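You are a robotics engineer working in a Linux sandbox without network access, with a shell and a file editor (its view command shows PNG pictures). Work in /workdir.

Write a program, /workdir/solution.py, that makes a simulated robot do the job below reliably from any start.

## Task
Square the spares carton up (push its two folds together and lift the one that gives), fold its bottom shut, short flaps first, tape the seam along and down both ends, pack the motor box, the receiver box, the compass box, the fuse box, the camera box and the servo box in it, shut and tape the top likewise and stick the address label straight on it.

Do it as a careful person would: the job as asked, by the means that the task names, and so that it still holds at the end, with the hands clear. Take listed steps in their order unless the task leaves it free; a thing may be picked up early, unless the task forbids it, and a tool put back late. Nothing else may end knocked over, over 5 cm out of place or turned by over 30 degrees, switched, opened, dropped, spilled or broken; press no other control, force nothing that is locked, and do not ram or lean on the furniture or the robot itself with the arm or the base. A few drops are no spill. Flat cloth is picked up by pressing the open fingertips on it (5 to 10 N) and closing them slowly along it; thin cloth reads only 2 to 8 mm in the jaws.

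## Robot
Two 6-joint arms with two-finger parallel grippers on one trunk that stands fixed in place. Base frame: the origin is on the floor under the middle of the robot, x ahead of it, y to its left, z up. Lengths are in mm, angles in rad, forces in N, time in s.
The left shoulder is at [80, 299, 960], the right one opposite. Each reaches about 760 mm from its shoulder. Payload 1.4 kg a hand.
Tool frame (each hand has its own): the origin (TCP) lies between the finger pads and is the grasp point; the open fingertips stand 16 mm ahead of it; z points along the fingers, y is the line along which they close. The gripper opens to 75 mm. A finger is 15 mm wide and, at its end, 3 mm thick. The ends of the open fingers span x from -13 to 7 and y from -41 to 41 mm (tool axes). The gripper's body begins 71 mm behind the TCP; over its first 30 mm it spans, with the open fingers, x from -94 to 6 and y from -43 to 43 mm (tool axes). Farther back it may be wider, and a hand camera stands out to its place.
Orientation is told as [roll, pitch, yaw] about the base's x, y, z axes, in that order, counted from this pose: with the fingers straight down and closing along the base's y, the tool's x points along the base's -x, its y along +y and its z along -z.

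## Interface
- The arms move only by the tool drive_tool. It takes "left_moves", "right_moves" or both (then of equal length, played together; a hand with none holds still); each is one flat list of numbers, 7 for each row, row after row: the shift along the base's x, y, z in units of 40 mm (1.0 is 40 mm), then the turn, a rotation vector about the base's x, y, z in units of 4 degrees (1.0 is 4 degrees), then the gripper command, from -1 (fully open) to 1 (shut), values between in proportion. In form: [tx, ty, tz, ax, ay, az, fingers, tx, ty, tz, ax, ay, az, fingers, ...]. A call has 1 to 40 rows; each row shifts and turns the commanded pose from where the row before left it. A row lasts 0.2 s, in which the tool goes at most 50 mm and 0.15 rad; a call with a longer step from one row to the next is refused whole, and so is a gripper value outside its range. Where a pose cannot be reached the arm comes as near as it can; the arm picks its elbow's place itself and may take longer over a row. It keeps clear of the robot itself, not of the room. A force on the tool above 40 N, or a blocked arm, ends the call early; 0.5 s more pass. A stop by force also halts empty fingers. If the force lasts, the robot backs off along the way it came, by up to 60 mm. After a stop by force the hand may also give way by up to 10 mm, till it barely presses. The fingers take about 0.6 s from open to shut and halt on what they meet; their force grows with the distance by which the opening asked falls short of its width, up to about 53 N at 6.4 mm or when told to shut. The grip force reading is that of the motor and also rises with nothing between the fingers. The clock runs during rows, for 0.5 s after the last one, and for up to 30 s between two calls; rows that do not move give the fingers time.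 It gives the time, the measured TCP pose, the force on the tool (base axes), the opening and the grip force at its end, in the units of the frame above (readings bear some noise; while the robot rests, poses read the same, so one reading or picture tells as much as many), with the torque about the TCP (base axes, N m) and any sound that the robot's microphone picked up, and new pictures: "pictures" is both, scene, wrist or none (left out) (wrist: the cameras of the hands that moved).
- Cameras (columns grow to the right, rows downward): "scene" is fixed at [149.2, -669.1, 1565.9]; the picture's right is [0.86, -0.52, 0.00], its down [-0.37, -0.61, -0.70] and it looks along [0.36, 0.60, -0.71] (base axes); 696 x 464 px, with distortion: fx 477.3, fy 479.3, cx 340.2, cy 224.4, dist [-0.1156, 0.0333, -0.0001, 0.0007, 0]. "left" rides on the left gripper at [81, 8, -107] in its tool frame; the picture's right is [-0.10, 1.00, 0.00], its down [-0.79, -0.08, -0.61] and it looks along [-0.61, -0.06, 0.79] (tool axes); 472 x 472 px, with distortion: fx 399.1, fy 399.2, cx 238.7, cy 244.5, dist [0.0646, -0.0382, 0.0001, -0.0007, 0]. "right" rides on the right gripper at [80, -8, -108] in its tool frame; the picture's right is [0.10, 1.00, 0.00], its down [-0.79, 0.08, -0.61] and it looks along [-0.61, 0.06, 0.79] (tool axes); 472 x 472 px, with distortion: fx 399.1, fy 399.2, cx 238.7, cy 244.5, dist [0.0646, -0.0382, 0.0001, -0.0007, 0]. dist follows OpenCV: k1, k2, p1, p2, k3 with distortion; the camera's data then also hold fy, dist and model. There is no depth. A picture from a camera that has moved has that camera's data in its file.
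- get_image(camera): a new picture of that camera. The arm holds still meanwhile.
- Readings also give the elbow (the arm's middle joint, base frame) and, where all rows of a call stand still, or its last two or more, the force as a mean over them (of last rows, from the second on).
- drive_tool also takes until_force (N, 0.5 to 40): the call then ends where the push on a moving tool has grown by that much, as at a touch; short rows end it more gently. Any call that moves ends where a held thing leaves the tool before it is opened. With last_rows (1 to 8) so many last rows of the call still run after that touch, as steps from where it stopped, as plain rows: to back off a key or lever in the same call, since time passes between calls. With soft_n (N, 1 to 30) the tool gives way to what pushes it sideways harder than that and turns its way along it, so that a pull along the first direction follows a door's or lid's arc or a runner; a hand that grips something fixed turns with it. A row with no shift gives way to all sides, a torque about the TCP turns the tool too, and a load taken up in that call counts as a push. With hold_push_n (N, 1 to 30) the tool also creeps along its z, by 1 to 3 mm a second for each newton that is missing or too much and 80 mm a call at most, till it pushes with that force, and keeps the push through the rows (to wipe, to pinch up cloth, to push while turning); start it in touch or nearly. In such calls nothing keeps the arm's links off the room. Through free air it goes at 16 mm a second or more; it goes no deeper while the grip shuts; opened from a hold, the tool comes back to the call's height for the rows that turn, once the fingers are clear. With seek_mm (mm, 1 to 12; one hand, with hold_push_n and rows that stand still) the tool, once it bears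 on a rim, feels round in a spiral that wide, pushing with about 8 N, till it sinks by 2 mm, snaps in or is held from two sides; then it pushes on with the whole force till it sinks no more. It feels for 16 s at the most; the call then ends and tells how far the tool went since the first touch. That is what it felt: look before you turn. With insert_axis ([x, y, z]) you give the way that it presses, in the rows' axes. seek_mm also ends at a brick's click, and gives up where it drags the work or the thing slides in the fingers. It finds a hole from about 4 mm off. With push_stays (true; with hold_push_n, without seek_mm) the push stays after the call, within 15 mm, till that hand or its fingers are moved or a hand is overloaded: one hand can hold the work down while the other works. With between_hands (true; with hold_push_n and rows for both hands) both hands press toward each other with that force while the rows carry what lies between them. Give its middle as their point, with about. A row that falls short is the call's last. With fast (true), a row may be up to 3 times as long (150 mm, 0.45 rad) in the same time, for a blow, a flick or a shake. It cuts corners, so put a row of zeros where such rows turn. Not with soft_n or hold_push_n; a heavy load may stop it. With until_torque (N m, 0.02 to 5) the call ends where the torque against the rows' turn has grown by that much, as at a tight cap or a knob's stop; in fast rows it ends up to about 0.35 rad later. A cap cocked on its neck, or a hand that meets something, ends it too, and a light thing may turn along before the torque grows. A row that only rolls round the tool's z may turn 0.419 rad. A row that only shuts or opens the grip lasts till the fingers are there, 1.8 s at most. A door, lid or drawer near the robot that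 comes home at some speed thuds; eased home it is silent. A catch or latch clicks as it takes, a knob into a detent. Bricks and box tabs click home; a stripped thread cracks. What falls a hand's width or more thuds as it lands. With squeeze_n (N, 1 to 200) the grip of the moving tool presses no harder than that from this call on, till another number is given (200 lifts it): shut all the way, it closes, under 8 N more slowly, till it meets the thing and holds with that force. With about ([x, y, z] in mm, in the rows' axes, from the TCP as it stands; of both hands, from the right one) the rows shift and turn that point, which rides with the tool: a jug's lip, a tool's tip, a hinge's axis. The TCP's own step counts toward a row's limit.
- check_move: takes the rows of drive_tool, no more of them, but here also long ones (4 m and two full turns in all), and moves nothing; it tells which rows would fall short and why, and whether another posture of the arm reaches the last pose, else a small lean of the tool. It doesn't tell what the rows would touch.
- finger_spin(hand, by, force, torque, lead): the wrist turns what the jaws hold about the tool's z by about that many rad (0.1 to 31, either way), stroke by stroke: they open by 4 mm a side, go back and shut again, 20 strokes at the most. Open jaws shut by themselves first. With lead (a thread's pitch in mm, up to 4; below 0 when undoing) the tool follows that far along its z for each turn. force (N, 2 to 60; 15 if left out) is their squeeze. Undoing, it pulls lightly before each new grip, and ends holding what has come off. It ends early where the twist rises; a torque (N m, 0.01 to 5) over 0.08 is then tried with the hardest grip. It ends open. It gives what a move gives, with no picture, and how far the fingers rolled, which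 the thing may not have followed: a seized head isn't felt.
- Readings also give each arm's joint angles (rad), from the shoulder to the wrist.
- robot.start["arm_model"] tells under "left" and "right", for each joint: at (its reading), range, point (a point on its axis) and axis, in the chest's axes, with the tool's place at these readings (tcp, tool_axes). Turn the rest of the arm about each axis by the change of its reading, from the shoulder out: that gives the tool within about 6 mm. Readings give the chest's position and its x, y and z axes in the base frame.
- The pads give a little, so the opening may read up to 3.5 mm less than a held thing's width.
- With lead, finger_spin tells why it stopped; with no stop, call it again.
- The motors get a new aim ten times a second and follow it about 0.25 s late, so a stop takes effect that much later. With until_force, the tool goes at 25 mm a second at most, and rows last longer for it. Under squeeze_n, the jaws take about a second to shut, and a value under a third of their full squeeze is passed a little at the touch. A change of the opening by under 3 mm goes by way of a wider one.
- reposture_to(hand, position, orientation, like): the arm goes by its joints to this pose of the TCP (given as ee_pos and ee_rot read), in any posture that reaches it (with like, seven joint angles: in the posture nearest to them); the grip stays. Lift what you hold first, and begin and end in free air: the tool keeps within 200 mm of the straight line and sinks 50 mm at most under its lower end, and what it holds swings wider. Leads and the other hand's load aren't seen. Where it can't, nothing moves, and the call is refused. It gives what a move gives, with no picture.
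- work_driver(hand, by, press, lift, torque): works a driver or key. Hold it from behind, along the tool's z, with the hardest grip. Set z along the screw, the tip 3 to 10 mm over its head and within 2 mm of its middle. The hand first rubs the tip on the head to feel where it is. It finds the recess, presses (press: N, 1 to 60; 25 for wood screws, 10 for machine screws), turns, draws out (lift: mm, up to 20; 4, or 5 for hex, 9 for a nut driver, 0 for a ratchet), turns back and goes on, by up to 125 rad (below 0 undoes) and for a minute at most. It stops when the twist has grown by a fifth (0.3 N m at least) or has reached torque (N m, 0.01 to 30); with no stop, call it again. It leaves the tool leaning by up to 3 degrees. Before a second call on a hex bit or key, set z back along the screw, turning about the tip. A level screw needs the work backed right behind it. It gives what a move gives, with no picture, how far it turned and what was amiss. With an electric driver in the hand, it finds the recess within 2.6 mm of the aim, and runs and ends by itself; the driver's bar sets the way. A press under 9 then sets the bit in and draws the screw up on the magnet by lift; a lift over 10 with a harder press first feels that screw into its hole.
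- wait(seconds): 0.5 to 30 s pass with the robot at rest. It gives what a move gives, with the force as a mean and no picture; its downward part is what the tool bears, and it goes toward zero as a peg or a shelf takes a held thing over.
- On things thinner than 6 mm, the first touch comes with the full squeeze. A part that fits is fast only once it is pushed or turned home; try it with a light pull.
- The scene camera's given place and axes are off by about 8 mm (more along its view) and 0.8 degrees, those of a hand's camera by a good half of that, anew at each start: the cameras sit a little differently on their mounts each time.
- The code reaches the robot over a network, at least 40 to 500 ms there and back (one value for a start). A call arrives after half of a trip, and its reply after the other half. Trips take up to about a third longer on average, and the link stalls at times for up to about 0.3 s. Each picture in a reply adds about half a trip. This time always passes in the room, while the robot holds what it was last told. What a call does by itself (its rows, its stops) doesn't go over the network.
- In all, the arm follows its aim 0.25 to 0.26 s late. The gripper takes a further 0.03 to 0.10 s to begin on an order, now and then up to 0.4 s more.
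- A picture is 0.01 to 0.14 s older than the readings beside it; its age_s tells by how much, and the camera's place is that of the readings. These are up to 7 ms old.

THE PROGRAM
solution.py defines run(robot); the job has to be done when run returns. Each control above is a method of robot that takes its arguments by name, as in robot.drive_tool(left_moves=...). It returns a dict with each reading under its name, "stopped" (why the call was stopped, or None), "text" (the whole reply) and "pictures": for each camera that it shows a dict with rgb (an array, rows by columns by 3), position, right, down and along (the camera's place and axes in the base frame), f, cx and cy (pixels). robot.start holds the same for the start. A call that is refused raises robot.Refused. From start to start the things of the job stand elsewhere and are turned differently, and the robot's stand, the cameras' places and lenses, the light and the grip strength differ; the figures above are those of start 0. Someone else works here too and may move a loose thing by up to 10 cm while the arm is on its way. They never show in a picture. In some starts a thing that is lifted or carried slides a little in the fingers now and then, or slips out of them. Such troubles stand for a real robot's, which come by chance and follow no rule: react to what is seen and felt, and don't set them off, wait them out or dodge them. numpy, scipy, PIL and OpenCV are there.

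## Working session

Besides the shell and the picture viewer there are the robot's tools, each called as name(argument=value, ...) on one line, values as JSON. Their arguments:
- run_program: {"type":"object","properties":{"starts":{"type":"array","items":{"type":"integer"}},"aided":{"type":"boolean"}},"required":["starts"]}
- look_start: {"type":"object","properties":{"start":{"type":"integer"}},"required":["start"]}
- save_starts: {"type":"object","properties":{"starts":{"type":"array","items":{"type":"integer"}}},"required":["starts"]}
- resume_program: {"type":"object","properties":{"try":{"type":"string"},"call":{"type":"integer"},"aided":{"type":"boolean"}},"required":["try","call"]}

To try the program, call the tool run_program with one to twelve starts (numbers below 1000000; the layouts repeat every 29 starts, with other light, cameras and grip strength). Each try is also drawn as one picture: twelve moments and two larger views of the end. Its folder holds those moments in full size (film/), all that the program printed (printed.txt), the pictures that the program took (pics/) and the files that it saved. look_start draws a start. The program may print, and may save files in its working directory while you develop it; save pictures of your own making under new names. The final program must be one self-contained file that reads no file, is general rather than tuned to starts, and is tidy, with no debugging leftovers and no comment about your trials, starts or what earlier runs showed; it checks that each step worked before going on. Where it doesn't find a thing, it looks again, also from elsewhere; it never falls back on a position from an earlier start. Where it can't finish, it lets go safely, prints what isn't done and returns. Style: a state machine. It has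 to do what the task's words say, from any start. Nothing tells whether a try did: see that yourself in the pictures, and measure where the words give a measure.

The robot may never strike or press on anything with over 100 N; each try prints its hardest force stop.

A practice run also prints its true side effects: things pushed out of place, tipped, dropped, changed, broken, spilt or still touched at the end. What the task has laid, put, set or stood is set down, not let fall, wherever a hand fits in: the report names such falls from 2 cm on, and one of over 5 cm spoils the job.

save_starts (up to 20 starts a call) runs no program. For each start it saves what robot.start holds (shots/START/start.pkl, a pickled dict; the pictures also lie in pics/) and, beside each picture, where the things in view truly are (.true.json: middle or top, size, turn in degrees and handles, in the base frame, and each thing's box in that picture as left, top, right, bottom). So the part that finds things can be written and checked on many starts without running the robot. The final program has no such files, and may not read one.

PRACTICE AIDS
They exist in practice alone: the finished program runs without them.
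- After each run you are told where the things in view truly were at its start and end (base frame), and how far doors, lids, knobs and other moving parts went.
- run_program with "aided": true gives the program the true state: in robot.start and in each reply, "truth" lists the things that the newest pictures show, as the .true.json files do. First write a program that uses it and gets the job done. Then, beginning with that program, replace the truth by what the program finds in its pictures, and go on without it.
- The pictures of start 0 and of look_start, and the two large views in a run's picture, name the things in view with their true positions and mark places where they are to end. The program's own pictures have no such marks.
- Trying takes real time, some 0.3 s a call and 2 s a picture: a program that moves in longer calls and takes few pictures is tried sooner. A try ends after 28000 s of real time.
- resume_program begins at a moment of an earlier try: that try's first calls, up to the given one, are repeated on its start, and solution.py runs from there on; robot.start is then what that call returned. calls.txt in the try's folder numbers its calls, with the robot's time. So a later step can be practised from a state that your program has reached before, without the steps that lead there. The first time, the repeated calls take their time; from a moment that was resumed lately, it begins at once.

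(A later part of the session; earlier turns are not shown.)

```bash
cd /workdir; sed -n 360,710p src/e_job.py
```

```text
        if not self.find_carton().lying:
            return 'fold_short_flaps' if self.end == 'bottom' else 'spread_flaps'
        seam, place, lower = (92, WORK_PLACE, 0) if self.end == 'bottom' else (SEAM - 3, PACK_PLACE, 90)
        self.tumble(self.shift(LYING_PLACE, seam, 60), standing(place, SEAM + 1, lower))
        return 'stand_carton'

    def lay_carton(self):
        """Lays the carton on its side, the open top toward the robot."""
        carton = self.find_carton()
        if carton.lying:
            self.end, self.spread = 'top', False
            return 'stand_carton'
        self.tumble(carton, carton.slid(LYING_PLACE, SEAM - 3 - carton.seam).rolled(90).lifted(0))
        return 'lay_carton'

    def shift(self, place, seam, within=18.0):
        """Takes the carton to a place and squares it, unless it is near enough."""
        for _ in range(3):
            carton = self.find_carton()
            goal = replace(carton, shear=90.0).slid(place, seam - carton.seam)
            if norm(goal.place - carton.place) < within and max(abs(seam - carton.seam), abs(carton.shear - 90)) < within / 3:
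                return carton
            poses = carton, goal.slid((carton.place + goal.place) / 2, (carton.seam - seam) / 2).lifted(12), goal.lifted(2)
            room = {roll: min(self.left.room(self.clamp('left', pose, roll, press, gap), pose.blocks).item()
                              for pose in poses[::2] for press, gap in [(7.5, 0), (0, 22)]) for roll in range(15, 136, 15)}
            roll = max(room, key=lambda roll: min(room[roll], 8) - abs(roll - 90) / 15)
            self.carry([(pose, roll) for pose in poses], [goal, carton])
        raise Trouble('the carton does not go to its place')

    # ------------------------------------------------------------ folding

    def spread_flaps(self):
        """Bends the short flaps outward, so that the hand has room in the carton."""
        carton = self.shift(PACK_PLACE, SEAM, 24)
        axes = {'left': pointing(carton.seam - 180, 68), 'right': pointing(carton.seam - 90, 55)}

        def on_flap(side, angle, press=0.01):
            return flap_aim(carton, side, -angle, axes[side], -press, 62)

        self.travel(**{side: on_flap(side, -22).shifted(50 * Z) for side in SIDE})
        self.expect(carton.folded(short=-55), carton.folded(short=-25), carton)
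        self.spread = True
        self.move(speed=70, **{side: [on_flap(side, -22), on_flap(side, -5)] + [
            on_flap(side, angle, np.interp(angle, (0, 40, 75, 100), (3, 7, 5.5, 4))) for angle in range(10, 116, 15)] for side in SIDE})
        self.move(**{side: [on_flap(side, angle) for angle in (115, 90, 65, 40, 15)] + [on_flap(side, 0).shifted(45 * Z)] for side in SIDE})
        return 'pack'

    def fold_short_flaps(self):
        """Folds both short flaps right down into the carton, so that they spring back no farther than level."""
        askew = abs(self.find_carton().shear - 90) > 9
        carton = self.shift(WORK_PLACE if self.end == 'bottom' else PACK_PLACE, SEAM, 70 if askew else 27)
        _, seam, far = carton.lid()
        leans = {'left': [(42, 22, -10), (45, 22, -10), (57, 0, 3), (36, -1, 3), (12, -2, 4), (0, 0, 0)],
                 'right': [(40, 40, 26), (36, 38, 26), (48, 13, 20), (40, 7, 12), (11, 1, 4), (0, 8, 0)]}
        starts = {side: carton.flaps[FLAPS.index((side, 1))] for side in SIDE}

        def on_flap(side, angle, pressing=1.0):
            out = SIDE[side] * seam
            lean, aside, spin = table_of(angle, (-40, 0, 90, 128, 165, 178), leans[side])
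            press = np.interp(angle - starts[side], (0, 25, 50, 75, 100, 130), (0, 1.5, 3, 3.5, 3.5, 3.4) if self.spread else (0, 6.5, 7.5, 5.8, 4, 3.4))
            axes = frame(swing(swing(-Z, -out, lean), far, aside), out) @ about(2, rad(spin))
            squared = replace(carton, shear=np.interp(angle, (0, 80), (carton.shear, 90)))
            return self.arms[side].eased(flap_aim(squared, side, angle, axes, pressing * press), 20, 0.02)

        self.travel(**{side: arm.eased(on_flap(side, starts[side]).shifted(30 * SIDE[side] * seam)) for side, arm in self.arms.items()})
        self.home_in(*SIDE)
        self.expect(replace(carton.folded(short=92), shear=90.0), carton.folded(short=45), carton)
        self.move(speed=60, **{side: [on_flap(side, angle) for angle in np.linspace(starts[side], 128, 14)] for side in SIDE})
        short = 0
        for side, arm in self.arms.items():
            self.move(speed=50, rest=2, **{side: [on_flap(side, angle) for angle in (140, 152, 165, 176)]})
            short = max(short, (arm.aim.spot - arm.reached()) @ seam * SIDE[side])
            self.move(speed=80, **{side: [on_flap(side, angle) for angle in (165, 152, 140, 128)]})
        self.move(**{side: [on_flap(side, angle, 0) for angle in np.linspace(128, 25, 8)] for side in SIDE})
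        self.spread = True
        if short > 16:
            raise Trouble('a short flap does not go down')
        return 'fold_long_flaps'

    def fold_long_flaps(self):
        """Folds both long flaps down; then the left hand holds them with a finger on each."""
        carton = self.shift(WORK_PLACE - 6 * heading(SEAM), SEAM + 8, 13)
        top, seam, far = carton.lid()
        walls = {'left': 'front', 'right': 'back'}

        def on_flap(side, angle):
            course, dip, roll = table_of(angle, (0, 90), {'left': [(-50, 26, -50), (0, 52, -23)], 'right': [(111, 27, -68), (112, 41, -78)]}[side])
            press = np.interp(angle, (0, 15, 30, 50, 70, 90), (0, 7.3, 10.4, 8.8, 8.3, 9.5))
            aim = flap_aim(carton, walls[side], angle, pointing(carton.seam - 180 + course, dip, roll), press, 62, 18 * SIDE[side] * seam)
            against_twist = 0.48 * max(aim.force @ far, 0) * seam
            return self.arms[side].eased(aim.pushing(aim.force + against_twist), 20)

        starts = {side: carton.flaps[FLAPS.index((wall, 1))] for side, wall in walls.items()}
        ways = {side: [on_flap(side, angle) for angle in np.linspace(starts[side], 90, 10)] for side in SIDE}
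        self.travel(**{side: on_flap(side, starts[side] - 14).shifted(0 * Z) for side in SIDE})
        self.home_in(*SIDE)
        self.expect(*(carton.folded(long=angles) for angles in (90, 50, 15, (50, 15), (15, 50))))
        last, first = sorted(SIDE, key=starts.get)
        if starts[last] < min(15, starts[first] - 25):
            ways[first].append(ways[first][-1].pushing(-14 * Z))
            self.move(speed=50, **{first: ways[first], last: [ways[last][0].pushing(aim.force * (-0.5, -0.5, 0)) for aim in ways[first]]})
            ways[first] = [ways[first][-1].pushing(aim.force * (-0.6, -0.6, 0) - 14 * Z) for aim in ways[last]]
        self.move(speed=50, rest=1, **ways)
        for press in (11.5, 13.5, None):
            if max(arm.reached()[2] for arm in self.arms.values()) < top[2] + 5:
                break
            if press is None:
                raise Trouble('a long flap does not go down')
            self.move(speed=50, rest=1, **{side: way[-1].pushing(-press * Z) for side, way in ways.items()})
        pressing, beyond = self.left.aim, np.clip((self.left.reached() - top) @ far, 12, 40)
        openings = np.linspace(0, beyond + 26, 6)[[1, 2, 3, 4, 5, 5]]
        self.play([{'left': Aim.touching(pressing.spot, Z, pressing.axes, 7.5, opening)} for opening in openings])
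        self.move(left=Aim.touching(top + 19 * seam + (beyond / 2 - 13) * far + 2 * Z, Z, pointing(carton.seam - 180, 52), 17, openings[-1]))
        self.move(right=[self.right.aim.shifted(0 * Z), self.right.aim.shifted(40 * Z - 50 * far)])
        if (abs((self.left.reached() - self.left.aim.spot) @ np.c_[far, Z]) > (16, 11)).any():
            raise Trouble('the long flaps do not lie flat')
        return 'fetch_gun'

    # ------------------------------------------------------------ taping

    def fetch_gun(self):
        carton, views = self.things['carton'], [self.view('left')]
        for attempt in range(3):
            views = [self.gaze('right', carton.place, 320, afresh=attempt > 0), *views]
            if self.locate([*views, self.view('scene')], [carton]):
                break
        else:
            raise Trouble('the carton does not look shut')
        self.expect(self.things['carton'], self.things['carton'].folded(long=50))
        self.pick('right', 'gun', [(TAPING_GRIP, 0)])
        if norm(turn_of(self.held['right'].grip.axes @ TAPING_GRIP.axes.T)) > rad(10):
            self.put('right', self.gun_park)
            return 'fetch_gun'
        return 'tape_seam'

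    def tape_seam(self):
        """Rolls the tape up the right end, along the seam and down the left end, and cuts it by tilting the gun."""
        top, seam, far = self.things['carton'].lid()
        hold = self.held['right']

        def roller(along, height, pitch=108, push=0.0, press=0.0):
            ahead = swing(-seam, -Z, pitch)
            gun = Thing('gun', top + along * seam + height * Z, np.column_stack([ahead, np.cross(ahead, far), -far]))
            return hold.grip.on(gun, 0, push * seam - press * Z)

        def on_top(along, press=6.0):
            return roller(along, 14, np.interp(along, (-100, -45, 30, 100), (110, 115, 88, 60)), press=press)

        def over_edge(along):
            return [roller(-129, 30), roller(along + 7, 32), roller(along, 22), on_top(along, 0), on_top(along)]

        def follow(*way, speed=50):
            """The left hand, which holds the carton down, also takes up most of the roller's push."""
            holding = self.left.aim
            self.move(speed=speed, right=list(way), left=[holding.pushing(holding.force * Z - aim.force * (0.6, 0.6, 0)) for aim in way])

        def sticks(way):
            """Tape is heard to rip off the roll only while it sticks without a gap."""
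            self.heard = []
            follow(*way)
            if 'snap' in self.heard:
                raise Trouble('the tape has torn')
            return 'rip' in self.heard

        def roll(*way, back_to):
            if not sticks(list(way)) and not sticks([*back_to, way[-1]]):
                raise Trouble('the tape does not stick')
            if norm(self.right.reached() - way[-1].spot) > 25:
                raise Trouble('the roller is off its way')

        self.travel(right=roller(-152, 25))
        for height in (-41, -37, -44):
            self.regard_hold('right', 'left')
            self.move(speed=60, rest=1, right=[roller(-152, -20), roller(-138, height)])
            self.home_in('right')
            if sticks([roller(-126, height), roller(-126, height, push=5)]):
                break
            follow(roller(-145, height))
            self.move(speed=80, rest=2, right=roller(-152, 25))
        else:
            raise Trouble('the tape does not stick')
        roll(roller(-126, -7, push=5), back_to=[roller(-126, -38, push=7)])
        roll(roller(-128, -7), *over_edge(-101), back_to=over_edge(-105))
        roll(on_top(-72), back_to=[on_top(-100, 8)])
        roll(on_top(-44), back_to=[on_top(-90, 8)])
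        corner = Aim.touching(top + 58 * seam + 59 * far + 2 * Z, Z, pointing(-85, 20, -17), 17)
        self.move(left=[self.left.aim.shifted(0 * Z), self.left.aim.shifted(25 * Z + 15 * seam), corner.shifted(25 * Z), corner.shifted(0 * Z), corner])
        for along in (5, 54, 103):
            roll(on_top(along), back_to=[on_top(along - 49, 8), on_top(along - 90, 8)])
        follow(on_top(103, 0), roller(137, 17, 52), roller(138, -8, 38))
        short, high = np.clip((self.right.reached() - self.right.aim.spot) @ np.c_[-seam, Z] - 3, 0, 12)
        follow(roller(138 + (short + high) / 2, -10 - high, 38), roller(126, -10 - high, 37, -5))
        roll(roller(126, -27 - high / 2, 37, -5), back_to=[roller(126, -11 - high / 2, 37, -6)])
        follow(roller(126, -43 - high / 2, 37, -5))
        for pitch in (52, 62, 72, 82):
            if 'snap' not in self.heard:
                follow(roller(126, -43 - high / 2, pitch, -4))
        with suppress(Trouble):
            follow(self.right.aim.shifted(0 * Z), self.right.aim.shifted(14 * seam), roller(138, 45, 70), speed=120)
        if self.heard[-1] != 'snap':
            raise Trouble('the tape is not cut')
        self.move(left=[corner.shifted(0 * Z), corner.shifted(35 * Z + 40 * far)])
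        return 'stow_gun'

    def retrieve_gun(self):
        self.bring_gun(self.gun_park)
        return 'fold_long_flaps'

    def stow_gun(self):
        self.bring_gun(self.gun_park)
        return 'lay_carton' if self.end == 'bottom' else 'turn_for_label'

    # ------------------------------------------------------------ packing

    def pack(self):
        """Puts the next box in its place: four side by side and two on top, all clear of the short flaps' swing."""
        name = next((name for name in SLOTS if name not in self.packed), None)
        if not name:
            self.expect(self.things['carton'])
            return 'fold_short_flaps'
        arm, grip = self.left, packing_grip(name)
        self.shift(PACK_PLACE, SEAM, 33)
        self.travel(right=WATCH)
        if self.best_grip('left', self.things[name], [(grip, 0)])[0] < 4:
            self.restage(name)
            return 'pack'
        self.pick('left', name, [(grip, 0)])
        for _ in range(3):
            goal = slot(self.things['carton'], name)
            aim = grip.on(goal.varied(vec(0, 0, 0, -SLOTS[name][5], 0, 0)))
            aside = 14 * goal.axes[:, 0] * (SLOTS[name][0] > 0)
            way = [arm.eased(aim.shifted(aside + height * Z)) for height in np.linspace(TABLE + 190 - goal.place[2], 42, 4)]
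            self.travel(left=way[0])
            if self.carton_stays():
                break
        else:
            raise Trouble('the carton does not stay in its place')
        aim = aim.shifted(goal.middle - self.regard_hold('left').thing(name, aim).middle)
        if norm(aim.spot - goal.place) > 13:
            raise Trouble(f'the {name} box sits badly in the jaws')
        self.move(rest=1, left=way[1:])
        self.home_in('left')
        self.move(speed=40, left=[aim.shifted(aside + 33 * Z), aim.shifted(aside + 10 * Z), aim.shifted(8 * Z)])
        if arm.reached()[2] > aim.spot[2] + 20:
            raise Trouble(f'the {name} box does not go down')
        self.move(speed=40, left=aim.shifted(-2 * Z))
        self.things[name] = goal
        self.release('left', grip.width + 8)
        self.move(rest=1, left=[step.opened(grip.width + 8) for step in (aim.shifted(26 * Z), *way[-2::-1])])
        if not any(self.sight.showing(goal, self.view(camera)) > 0.1 for camera in ('left', 'scene')):
            stray = self.locate([self.gaze('left', goal.middle, 380), self.view('scene')], goal.lies(), (300,), 0.8)
            if stray and norm(stray.middle - self.things['carton'].middle) > 100:
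                raise Trouble(f'the {name} box lies outside the carton')
        self.packed.append(self.things.pop(name).name)
        return 'pack'

    # ------------------------------------------------------------ labelling

    def label_pinch(self, skew):
        """The fingers above and below the label's overhanging end, askew to its length and dipped as little as the trunk allows; and that dip."""
        feeder = self.things['feeder']
        for dip in range(10, 56, 2):
            pinch = Aim.at(feeder.at(-47, -skew / 6, 0), pointing(bearing(feeder.axes[:, 0]) + skew, dip, 90), 28, point=vec(-3, 0, 8))
            if min(self.right.room(pinch.backed(back), self.gun_home.blocks) for back in (0, 24)) > 6:
                break
        return pinch, dip

    def turn_for_label(self):
        """Turns the carton to suit the way in which the right hand can best take the label."""
        self.label_skew = min(range(-30, 11, 5), key=lambda skew: max(self.label_pinch(skew)[1], 16) + abs(skew) / 4)
        self.shift(LABEL_PLACE, 92 - self.label_skew)
        return 'return_gun'

    def return_gun(self):
        self.bring_gun(self.gun_home)
        return 'peel_label'

    def peel_label(self):
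        feeder, arm = self.find('right', 'feeder'), self.right
        pinch, _ = self.label_pinch(self.label_skew)
        self.travel(right=arm.eased(pinch.backed(40)))
        self.move(speed=50, right=pinch.backed(24))
        self.home_in('right')
        self.move(speed=40, right=pinch)
        with suppress(Trouble):
            self.play([{'right': pinch.opened(opening)} for opening in (20, 12, 8, 4, 0)])
        self.fingers('right', 0)
        self.move(speed=40, right=[arm.eased(arm.aim.shifted(rise * Z - back * feeder.axes[:, 0]), margin=0.05)
                                   for back, rise in [(12, 3), (30, 14), (35, 45), (35, 110)]])
        return 'stick_label'

    def regard_label(self, guess):
        """Measures how the label hangs in the right hand."""
        findings = []
        for enough in (0.7, 0.55, 0.4):
            views = [self.gaze('left', guess.place, 220, (50, 80), afresh=bool(findings)), self.view('scene')]
            findings += self.sight.fit(views, [(guess, vec(8, 8, 8, 6, 12, 8))], [self.things['carton']], (28, 18, 12, 8, 5, 3))
            if max(findings).support > enough:
                return max(findings).thing
        raise Trouble('the label is not in the fingers')

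    def stick_label(self):
        """Holds the label just over its place, pins it with the left hand, lets it go and rubs it down."""
        carton, arm, skew = self.things['carton'], self.right, self.label_skew
        top, seam, far = carton.lid()
        goal = Thing('label', top + 2 * Z - 30 * far - 16 * seam, np.column_stack([seam, -far, Z]))
        flat = Aim.at(goal.at(-47, -skew / 6, 0), pointing(carton.seam + skew, 0, 90), point=vec(-3, 0, 8))
        grip = Grip.of(goal, flat, 0)
        aim = Aim.at(flat.spot + 9 * Z, pointing(carton.seam + skew, 12, 90), point=flat.point)
        arm.load = grip.load('label')
        self.travel(right=aim.shifted(60 * Z))
        self.home_in('right')
        label = self.regard_label(grip.thing('label', arm.now()))
        spin = turn(Z * rad(wrap(bearing(goal.axes[:, 1]) - bearing(label.axes[:, 1]))))
        reach = spin @ (label.place - arm.reached())
        aim = Aim.at(goal.place + 9 * Z - norm(reach) * heading(bearing(reach)), spin @ aim.axes, point=aim.point)
        self.move(speed=35, right=[aim.shifted(45 * Z), aim])
        arm.load = Load()

        def rub(along, across, press=4.0):
            return Aim.touching(goal.at(along, across, 0), Z, pointing(-65, 55, -20), press)

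        self.travel(left=rub(15, 0).shifted(35 * Z))
        self.move(speed=50, rest=1, left=[rub(15, 0, 0), rub(15, 0)])
        self.fingers('right', 10)
        self.move(speed=35, right=[arm.aim.backed(15), arm.eased(arm.aim.backed(50))])
        self.rest('right')
        self.move(speed=60, left=[rub(*spot) for spot in [(48, 0), (48, 29), (15, 15), (0, 29), (-48, 29), (-15, 10), (-48, 0), (-15, -10),
                                                          (-48, -29), (0, -29), (15, -15), (48, -29), (48, -29, 0)]])
        self.move(left=self.left.aim.shifted(40 * Z))
        self.things['label'] = goal
        return 'check_label'

    def check_label(self):
        """Makes sure that the label lies straight on the carton, and takes the hands clear."""
        self.expect(self.things['carton'])
        carton, label = self.find_carton(), self.find('left', 'label')
        self.rest(*SIDE)
        if abs(wrap(bearing(label.axes[:, 0]) - carton.seam, 180)) > 8:
            print('Not done: the label does not lie straight on the carton.')


def run(robot):
    Job(robot).run()
```

```bash
cd /workdir; python3 dev/build.py; wc solution.py; python3 -c "import solution"; cat src/c_sight.py
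```

```text
/workdir/solution.py 1939 lines
  1947  12929 107315 solution.py
from b_things import *  # build: skip


# ---------------------------------------------------------------- seeing

MOUNTS = {'left': (vec(79.8, 8.1, -107.9), turn([-0.4971, -0.5479, 1.6013])),
          'right': (vec(79.8, -8.1, -107.9), turn([-0.5337, -0.4848, 1.4151]))}
SAG = np.r_[np.zeros(8), -1.6, 0, rad(-0.78)]
CHAIN_DOUBT = np.r_[rad([0.6, 0.4, 0.4, 2.7, 2, 2.5]), 8, 3, 1, rad([0.25, 0.35])]
MOUNT_DOUBT = vec(3, 3, 5.5, 0.006, 0.006, 0.006)
DOUBTS = {'scene': vec(10, 10, 15, 0.016, 0.016, 0.016), **dict.fromkeys(SIDE, np.r_[MOUNT_DOUBT, CHAIN_DOUBT])}
PLAY = {'scene': vec(1, 1, 2, 0.001, 0.001, 0.001), **dict.fromkeys(SIDE, vec(1, 1, 1, 0.004, 0.004, 0.004))}
HUES = {'red': (2, 15, 0.55), 'orange': (22, 13, 0.65), 'tape': (39, 24, 0.6), 'card': (34, 20, 0.33), 'yellow': (49, 15, 0.65),
        'green': (132, 46, 0.36), 'blue': (215, 24, 0.52), 'purple': (278, 38, 0.42)}
SEEN_TIP = vec(3.5, 2.8, 16.8)


def true_chain(side, errors):
    return Chain(side, SAG + errors[..., 6:])


def sample(image, pixels):
    return map_coordinates(image, [pixels[..., 1], pixels[..., 0]], order=1, mode='nearest')


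class View:
    """One picture, freed of distortion and colour cast, with the camera's pose as the robot reads it."""

    def __init__(self, camera, picture, arms, casts):
        self.camera = camera
        self.focal, self.centre = vec(picture['f'], picture.get('fy', picture['f'])), vec(picture['cx'], picture['cy'])
        lens = np.array([[self.focal[0], 0, self.centre[0]], [0, self.focal[1], self.centre[1]], [0, 0, 1]])
        self.size = picture['rgb'].shape[1::-1]
        maps = cv2.initUndistortRectifyMap(lens, vec(*picture.get('dist', [0] * 5)), None, lens, self.size, cv2.CV_32FC1)
        rgb = cv2.remap(np.float32(picture['rgb']), *maps, cv2.INTER_LINEAR, borderMode=cv2.BORDER_REPLICATE)
        rgb = cv2.GaussianBlur(rgb, (0, 0), 0.7) + 1
        grey = rgb[(rgb.min(-1) > 0.82 * rgb.max(-1)) & (abs(rgb.max(-1) - 160) < 85)]
        grey = grey if len(grey) > 3000 else np.full((1, 3), 150.0)
        casts.append(np.median(grey / grey.mean(1, keepdims=True), 0))
        self.rgb = np.float32(rgb / np.median(casts[:12], 0) / np.median(grey))
        self.hue, self.saturation, self.value = cv2.split(cv2.cvtColor(self.rgb, cv2.COLOR_RGB2HSV))
        self.given = vec(*picture['position']), turn(turn_of(np.column_stack([picture[k] for k in ('right', 'down', 'along')])))
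        self.arms = {side: (arm.joints, arm.width) for side, arm in arms.items()}
        self.play = PLAY[camera]
        if camera in SIDE:
            self.play = self.play * (1 + norm(arms[camera].aim.force) / 4 + arms[camera].load.weight / 2)
            axes = self.given[1] @ MOUNTS[camera][1].T
            self.joints = Chain(camera).posture(self.given[0] - axes @ MOUNTS[camera][0], axes)[0]
        self.place, self.axes = self.given
        self.open = np.ones(self.value.shape, np.float32)
        self.tints = {}

    def eye(self, errors):
        """The camera's true pose, given the errors of its mount and, for a hand's camera, of the joints."""
        place, axes = self.given
        if self.camera in SIDE:
            place, axes = true_chain(self.camera, errors).tool(self.joints)
            place, axes = place + axes @ MOUNTS[self.camera][0], axes @ MOUNTS[self.camera][1]
        return place + axes @ errors[:3], axes @ turn(errors[3:6])

    def settle(self, errors):
        """Takes the camera's true pose and marks where the robot's own arms are in the way."""
        self.place, self.axes = self.eye(errors[self.camera])
        self.open[:] = 0
        self.open[7:-7, 7:-7] = 1
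        for side, (joints, width) in self.arms.items():
            if side == self.camera:
                place, axes = true_chain(side, errors[side]).tool(self.joints)
                finger = np.array([(x, width / 2 + y, z) for z, xs, ys in [(18, (-12, 6), (-2, 5)), (-42, (-50, 8), (-2, 27)),
                                                                           (-71, (-94, 8), (-3, 28))] for x in xs for y in ys])
                for solid in (finger, finger * vec(1, -1, 1), block((-42, 0, -80), (104, 130, 26)).corners()):
                    cv2.fillConvexPoly(self.open, cv2.convexHull(np.int32(self.pixels(place + solid @ axes.T))), 0)
                continue
            middles, radii = true_chain(side, errors[side]).balls(joints, width)
            for pixel, depth, radius in zip(self.pixels(middles[0]), self.depths(middles[0]), radii):
                if depth > radius:
                    cv2.circle(self.open, np.int32(pixel), int((radius + 14) * self.focal[0] / depth), 0, -1)

    def depths(self, points):
        return (points - self.place) @ self.axes[:, 2]

    def pixels(self, points):
        local = (points - self.place) @ self.axes
        return local[..., :2] / np.maximum(local[..., 2:], 10) * self.focal + self.centre

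    def tint(self, name):
        """How much each pixel has a colour, from 0 to 1."""
        if name not in self.tints:
            if name in HUES:
                hue, width, full = HUES[name]
                share = np.clip(1.25 * self.saturation / full - 0.25, 0, 1) * np.clip((width - abs(wrap(self.hue - hue))) / 6, 0, 1)
            elif name in SHEET_PROBES:
                share = np.clip(0.5 + (0.82 - self.rgb[..., 2] / self.rgb[..., 0]) * (4 if name == 'ink' else -4), 0, 1)
            else:
                share = (0.85 - self.value) / 0.4 if name == 'dark' else (self.value - 0.6) / 0.9
                share = np.clip(share, 0, 1) * np.clip(((0.45 if name == 'dark' else 0.3) - self.saturation) / 0.2, 0, 1)
            self.tints[name] = np.uint8(255 * share)
        return self.tints[name] / np.float32(255)

    def evidence(self, name):
        """1 where a colour shows, a little under 0 where it does not and 0 where nothing can be seen."""
        return cv2.GaussianBlur(np.clip(2.4 * self.tint(name) - 0.8, -0.2, 1) * self.open, (0, 0), 1.5)

    def outline(self, blocks):
        """Points that should show on the outlines of the blocks: two corners and a share for each, its normal and its block."""
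        corners = [b.corners() for b in blocks]
        firsts, stacked = np.cumsum([0] + [len(c) for c in corners]), np.concatenate(corners)
        pixels, ahead = self.pixels(stacked), self.depths(stacked) > 10
        covered, rows = {}, [np.zeros((0, 4))]
        for index, b in enumerate(blocks):
            own = slice(firsts[index], firsts[index + 1])
            if b.tint and ahead[own].any():
                hull = firsts[index] + cv2.convexHull(np.float32(pixels[own]), returnPoints=False)[:, 0]
                cover = covered.setdefault(b.tint, np.zeros_like(self.open))
                cv2.fillConvexPoly(cover, np.int32(pixels[hull] * 8), 1, shift=3)
                following = np.roll(hull, -1)
                lengths = norm(pixels[following] - pixels[hull], axis=1) * (ahead[hull] & ahead[following])
                marks = np.r_[0, np.cumsum(np.minimum(lengths, 400))]
                edge, share = np.divmod(np.interp(np.arange(2, marks[-1], 7), marks, range(len(marks))), 1)
                edge = edge.astype(int)
                keep = (np.minimum(share, 1 - share) * lengths[edge] > 2) | bool(b.radii)
                rows.append(np.c_[hull[edge], following[edge], share, np.full(len(edge), index)][keep])
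        rows = np.concatenate(rows)
        a, b, owner = rows[:, [0, 1, 3]].astype(int).T
        points = stacked[a] + rows[:, 2:3] * (stacked[b] - stacked[a])
        normals = (pixels[b] - pixels[a])[:, ::-1] * (1, -1)
        normals /= norm(normals, axis=1, keepdims=True) + 1e-9
        spots = self.pixels(points)
        shows = (sample(self.open, spots + 3 * normals) > 0.9) & (sample(self.open, spots - 3 * normals) > 0.9)
        for index, other in enumerate(blocks):
            own, others = shows & (owner == index), shows & (owner != index)
            shows[others] = ~other.hides(self.place, points[others])
            for step in (2.5, 6) if own.any() else ():
                shows[own] &= sample(covered[other.tint], spots[own] + step * normals[own]) < 0.3
        return a[shows], b[shows], rows[shows, 2:3], points[shows], normals[shows], owner[shows]

    def edges(self, tint, spots, normals, reach):
        """How far along its normal from each spot the colour ends (nan where it does not)."""
        steps = np.arange(-reach - 3, reach + 4)
        line = spots[:, None] + steps[:, None] * normals[:, None]
        share = sample(self.tint(tint), line)
        drop = (share[:, :-6] + share[:, 1:-5] + share[:, 2:-4] - share[:, 4:-2] - share[:, 5:-1] - share[:, 6:]) / 3
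        drop *= sample(self.open, line[:, 6:])
        best = (drop * (1 - 0.4 * abs(steps[3:-3]) / reach)).argmax(1)
        fine = steps[best + 3, None] + np.arange(-2, 2.1, 0.5)
        colours = np.stack([sample(self.rgb[..., k], spots[:, None] + fine[..., None] * normals[:, None]) for k in range(3)], -1)
        slope = (np.diff(colours, axis=1) ** 2).sum(-1) + 1e-9
        return np.where(drop[np.arange(len(best)), best] > 0.3, (slope * (fine[:, 1:] - 0.25)).sum(1) / slope.sum(1), np.nan)


@dataclass
class Finding:
    """A thing as the pictures show it, the number of outline points that should show and the share of them that does."""
    thing: Thing
    count: int
    support: float
    doubt: np.ndarray

    def __lt__(self, other):
        return self.support < other.support


class Sight:
    """Fits the things' shapes to pictures, and with them the errors of the cameras' mounts and of the joints."""

    def __init__(self):
        self.errors = {camera: np.zeros(len(doubt)) for camera, doubt in DOUBTS.items()}
        self.tips = {}
        self.random = np.random.default_rng(0)

    def find_tips(self, side, views):
        """The open fingertips are the highest points of what stays dark in all pictures of a hand."""
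        light = np.uint8(230 * np.mean([np.minimum(view.value + view.saturation, 1.1) for view in views], 0))
        tips = []
        for left in (85, 295):
            _, dark = cv2.threshold(light[155:275, left:left + 100], 0, 1, cv2.THRESH_BINARY_INV | cv2.THRESH_OTSU)
            _, labels, sizes, _ = cv2.connectedComponentsWithStats(cv2.morphologyEx(dark, cv2.MORPH_OPEN, None))
            rows, columns = np.nonzero(labels == 1 + sizes[1:, cv2.CC_STAT_AREA].argmax())
            tips.append((left + columns[rows < rows.min() + 4].mean(), 155 + rows.min()))
        self.tips[side] = (tips - views[0].centre) / views[0].focal
        self.errors[side][:3] = least_squares(lambda shift: self.tip_misses(side, np.r_[shift, 0, 0, 0]), np.zeros(3)).x

    def tip_misses(self, side, errors):
        place, axes = MOUNTS[side]
        local = (((SEEN_TIP + 37.5 * Y) * [(1, -1, 1), (1, 1, 1)] - place) @ axes - errors[:3]) @ turn(errors[3:6])
        return 400 * (local[:, :2] / local[:, 2:] - self.tips[side]).ravel()

    def probes(self, thing):
        """Points within the coloured parts of a thing, by colour."""
        if thing.name == 'sheet':
            return {tint: thing.place + points @ thing.axes.T for tint, points in SHEET_PROBES.items()}
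        points = {}
        for b in thing.blocks:
            if b.tint:
                corners = b.corners()[::7 if b.radii else 1]
                points.setdefault(b.tint, []).extend([*(b.middle + share * (corners - b.middle) for share in (0.92, 0.55))])
        return {tint: self.random.permutation(np.concatenate(found))[:90] for tint, found in points.items()}

    def best_of(self, score, tried, jitter, rounds=7):
        """Improves on the best of the tried guesses by ever smaller random changes."""
        for k in range(rounds):
            best = tried[np.argsort(-score(tried))[:60 // (k + 1)]]
            tried = np.r_[best, best[self.random.integers(len(best), size=500)] + self.random.normal(size=(500, len(jitter))) * jitter * 0.65 ** k]
        return tried[score(tried).argmax()]

    def seek(self, thing, views, span, degrees, shun=()):
        """The thing, slid by up to span (x, y) and turned by up to so many degrees to where its colours show best."""
        probes = {tint: points - thing.middle for tint, points in self.probes(thing).items()}
        maps = [(view, tint, view.evidence(tint)) for view in views for tint in probes]
        limits = vec(*span, degrees)

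        def score(guesses):
            places = thing.middle + guesses * (1, 1, 0)
            points = {tint: places[:, None] + p @ about(2, rad(guesses[:, 2])).swapaxes(1, 2) for tint, p in probes.items()}
            total = sum(cv2.remap(seen, np.float32(view.pixels(points[tint])), None, cv2.INTER_LINEAR).mean(1) for view, tint, seen in maps)
            return total - 99 * sum(b.distance(places) < 25 for b in shun) - 99 * (abs(guesses) > 1.3 * limits).any(1)

        count = int(np.clip(np.prod(span) / 20, 600, 6000))
        best = self.best_of(score, self.random.uniform(-1, 1, (count, 3)) * limits, np.minimum(limits / 3, (20, 20, 25)))
        return thing.slid(thing.middle + best, best[2])

    def showing(self, thing, view):
        """How well a thing's colours show at its place in a picture, up to 1."""
        return np.mean([sample(view.evidence(tint), view.pixels(points)).mean() for tint, points in self.probes(thing).items()])

    def align(self, side, views, things):
        """A first guess at an arm's joint errors: those with which known things fall on their colours in its pictures."""
        maps = [(view, view.evidence(tint), points) for thing in things for tint, points in self.probes(thing).items() for view in views]
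        mount = MOUNTS[side][0] + MOUNTS[side][1] @ self.errors[side][:3]

        def score(guesses):
            total = -0.03 * ((guesses / CHAIN_DOUBT) ** 2).sum(1)
            poses = {view: Chain(side, SAG + guesses).tool(view.joints) for view in views}
            for view, seen, points in maps:
                places, axes = poses[view]
                local = (points - (places + axes @ mount)[:, None]) @ (axes @ MOUNTS[side][1])
                pixels = local[..., :2] / np.maximum(local[..., 2:], 10) * view.focal + view.centre
                total += cv2.remap(seen, np.float32(pixels), None, cv2.INTER_LINEAR).sum(1) / 30
            return total

        self.errors[side][6:] = self.best_of(score, self.random.normal(size=(2000, 11)) * CHAIN_DOUBT, CHAIN_DOUBT / 2)

    def fit(self, views, wanted, others=(), reaches=(12, 8, 5, 3, 3), calibrate=False):
        """Fits outlines to edges. `wanted` pairs each thing with the doubt in each of its ways to vary."""
        sizes = [len(doubt) for _, doubt in wanted] + [6] * len(views) + [len(d) for d in DOUBTS.values()]
        slots = dict(zip([*range(len(wanted)), *views, *DOUBTS], np.split(np.arange(sum(sizes)), np.cumsum(sizes))))
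        state = np.zeros(sum(sizes))
        for camera, doubt in DOUBTS.items():
            state[slots[camera]] = self.errors[camera] / doubt

        def varied(k, step=0.0):
            return wanted[k][0].varied((state[slots[k]] + step) * wanted[k][1])

        def corners(thing):
            return np.concatenate([b.corners() for b in thing.blocks])

        for reach in reaches:
            things = [varied(k) for k in range(len(wanted))]
            blocks = [b for thing in things for b in thing.blocks]
            owners = np.repeat(range(len(things)), [len(thing.blocks) for thing in things])
            slopes = [np.array([(corners(varied(k, step)) - base) / 0.01 if doubt else 0 * base
                                for step, doubt in zip(0.01 * np.eye(sizes[k]), wanted[k][1])])
                      for k, base in enumerate(map(corners, things))]
            firsts = np.cumsum([0] + [slope.shape[1] for slope in slopes])
            rows, misses, whose = [], [], []
            for view in views:
                errors = self.errors[view.camera].copy()
                errors[:6] += state[slots[view]] * view.play
                view.settle({**self.errors, view.camera: errors})
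                outline = view.outline(blocks + [replace(b, tint='') for thing in others for b in thing.blocks])
                a, b, share, points, normals, owner = outline
                spots, miss = view.pixels(points), np.zeros(len(points))
                for index in set(owner):
                    miss[owner == index] = view.edges(blocks[index].tint, spots[owner == index], normals[owner == index], reach)
                pull = np.c_[normals * view.focal, -(normals * (spots - view.centre)).sum(1)] @ view.axes.T / view.depths(points)[:, None]
                row = np.zeros((len(points), len(state)))
                for k, slope in enumerate(slopes):
                    own = owners[owner] == k
                    moved = slope[:, a[own] - firsts[k]] * (1 - share[own]) + slope[:, b[own] - firsts[k]] * share[own]
                    row[np.ix_(own, slots[k])] = (moved * pull[own]).sum(-1).T
                slope = np.zeros((len(points), len(errors)))
                for k, step in enumerate(1e-4 * np.eye(len(errors) if calibrate else 6, len(errors))):
                    place, axes = view.eye(errors + step)
                    slope[:, k] = -(pull * (place - view.place + np.cross(turn_of(axes @ view.axes.T), points - view.place))).sum(1) / 1e-4
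                row[:, slots[view]] = slope[:, :6] * view.play
                row[:, slots[view.camera]] = slope * DOUBTS[view.camera] * calibrate
                rows.append(row), misses.append(miss), whose.append(owners[owner])
            for side in SIDE if calibrate else ():
                miss, row = self.tip_misses(side, self.errors[side]), np.zeros((4, len(state)))
                row[:, slots[side]] = np.array([self.tip_misses(side, self.errors[side] + step) - miss for step in np.diag(DOUBTS[side])]).T
                rows.append(row), misses.append(-miss), whose.append(np.full(4, -1))
            rows, misses, whose = map(np.concatenate, (rows, misses, whose))
            row, miss, edge, step = rows[~np.isnan(misses)], misses[~np.isnan(misses)], whose[~np.isnan(misses)] >= 0, 0 * state
            for scale in np.geomspace(reach, max(reach / 5, 0.8), 5):
                weights = np.where(edge, 1 / (1 + ((miss - row @ step) / scale) ** 2) / max(scale, 2) ** 2, 1)
                normal = row.T @ (row * weights[:, None]) + np.eye(len(state))
                step = np.linalg.solve(normal, row.T @ (weights * miss) - state)
            state += step
            for camera in DOUBTS if calibrate else ():
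                self.errors[camera] = state[slots[camera]] * DOUBTS[camera]
        good, doubts = abs(misses - rows @ step) < 2, np.sqrt(np.diag(np.linalg.inv(normal)))
        return [Finding(varied(k), (whose == k).sum(), good[whose == k].sum() / max((whose == k).sum(), 1), doubts[slots[k]] * doubt)
                for k, (_, doubt) in enumerate(wanted)]


def slit_contrast(carton, views):
    """How dark the slits between the flaps are where they should show on the flat carton."""
    points = np.array([[carton.at(-30 + across, end * along, 6) for across in range(-4, 5)] for end in (1, -1) for along in range(62, 122, 6)])
    contrasts = [0.0]
    for view in views:
        value = sample(view.value, view.pixels(points))
        contrasts.extend((1 - value.min(1) / value.max(1))[sample(view.open, view.pixels(points)).min(1) > 0.9])
    return np.median(contrasts)
```

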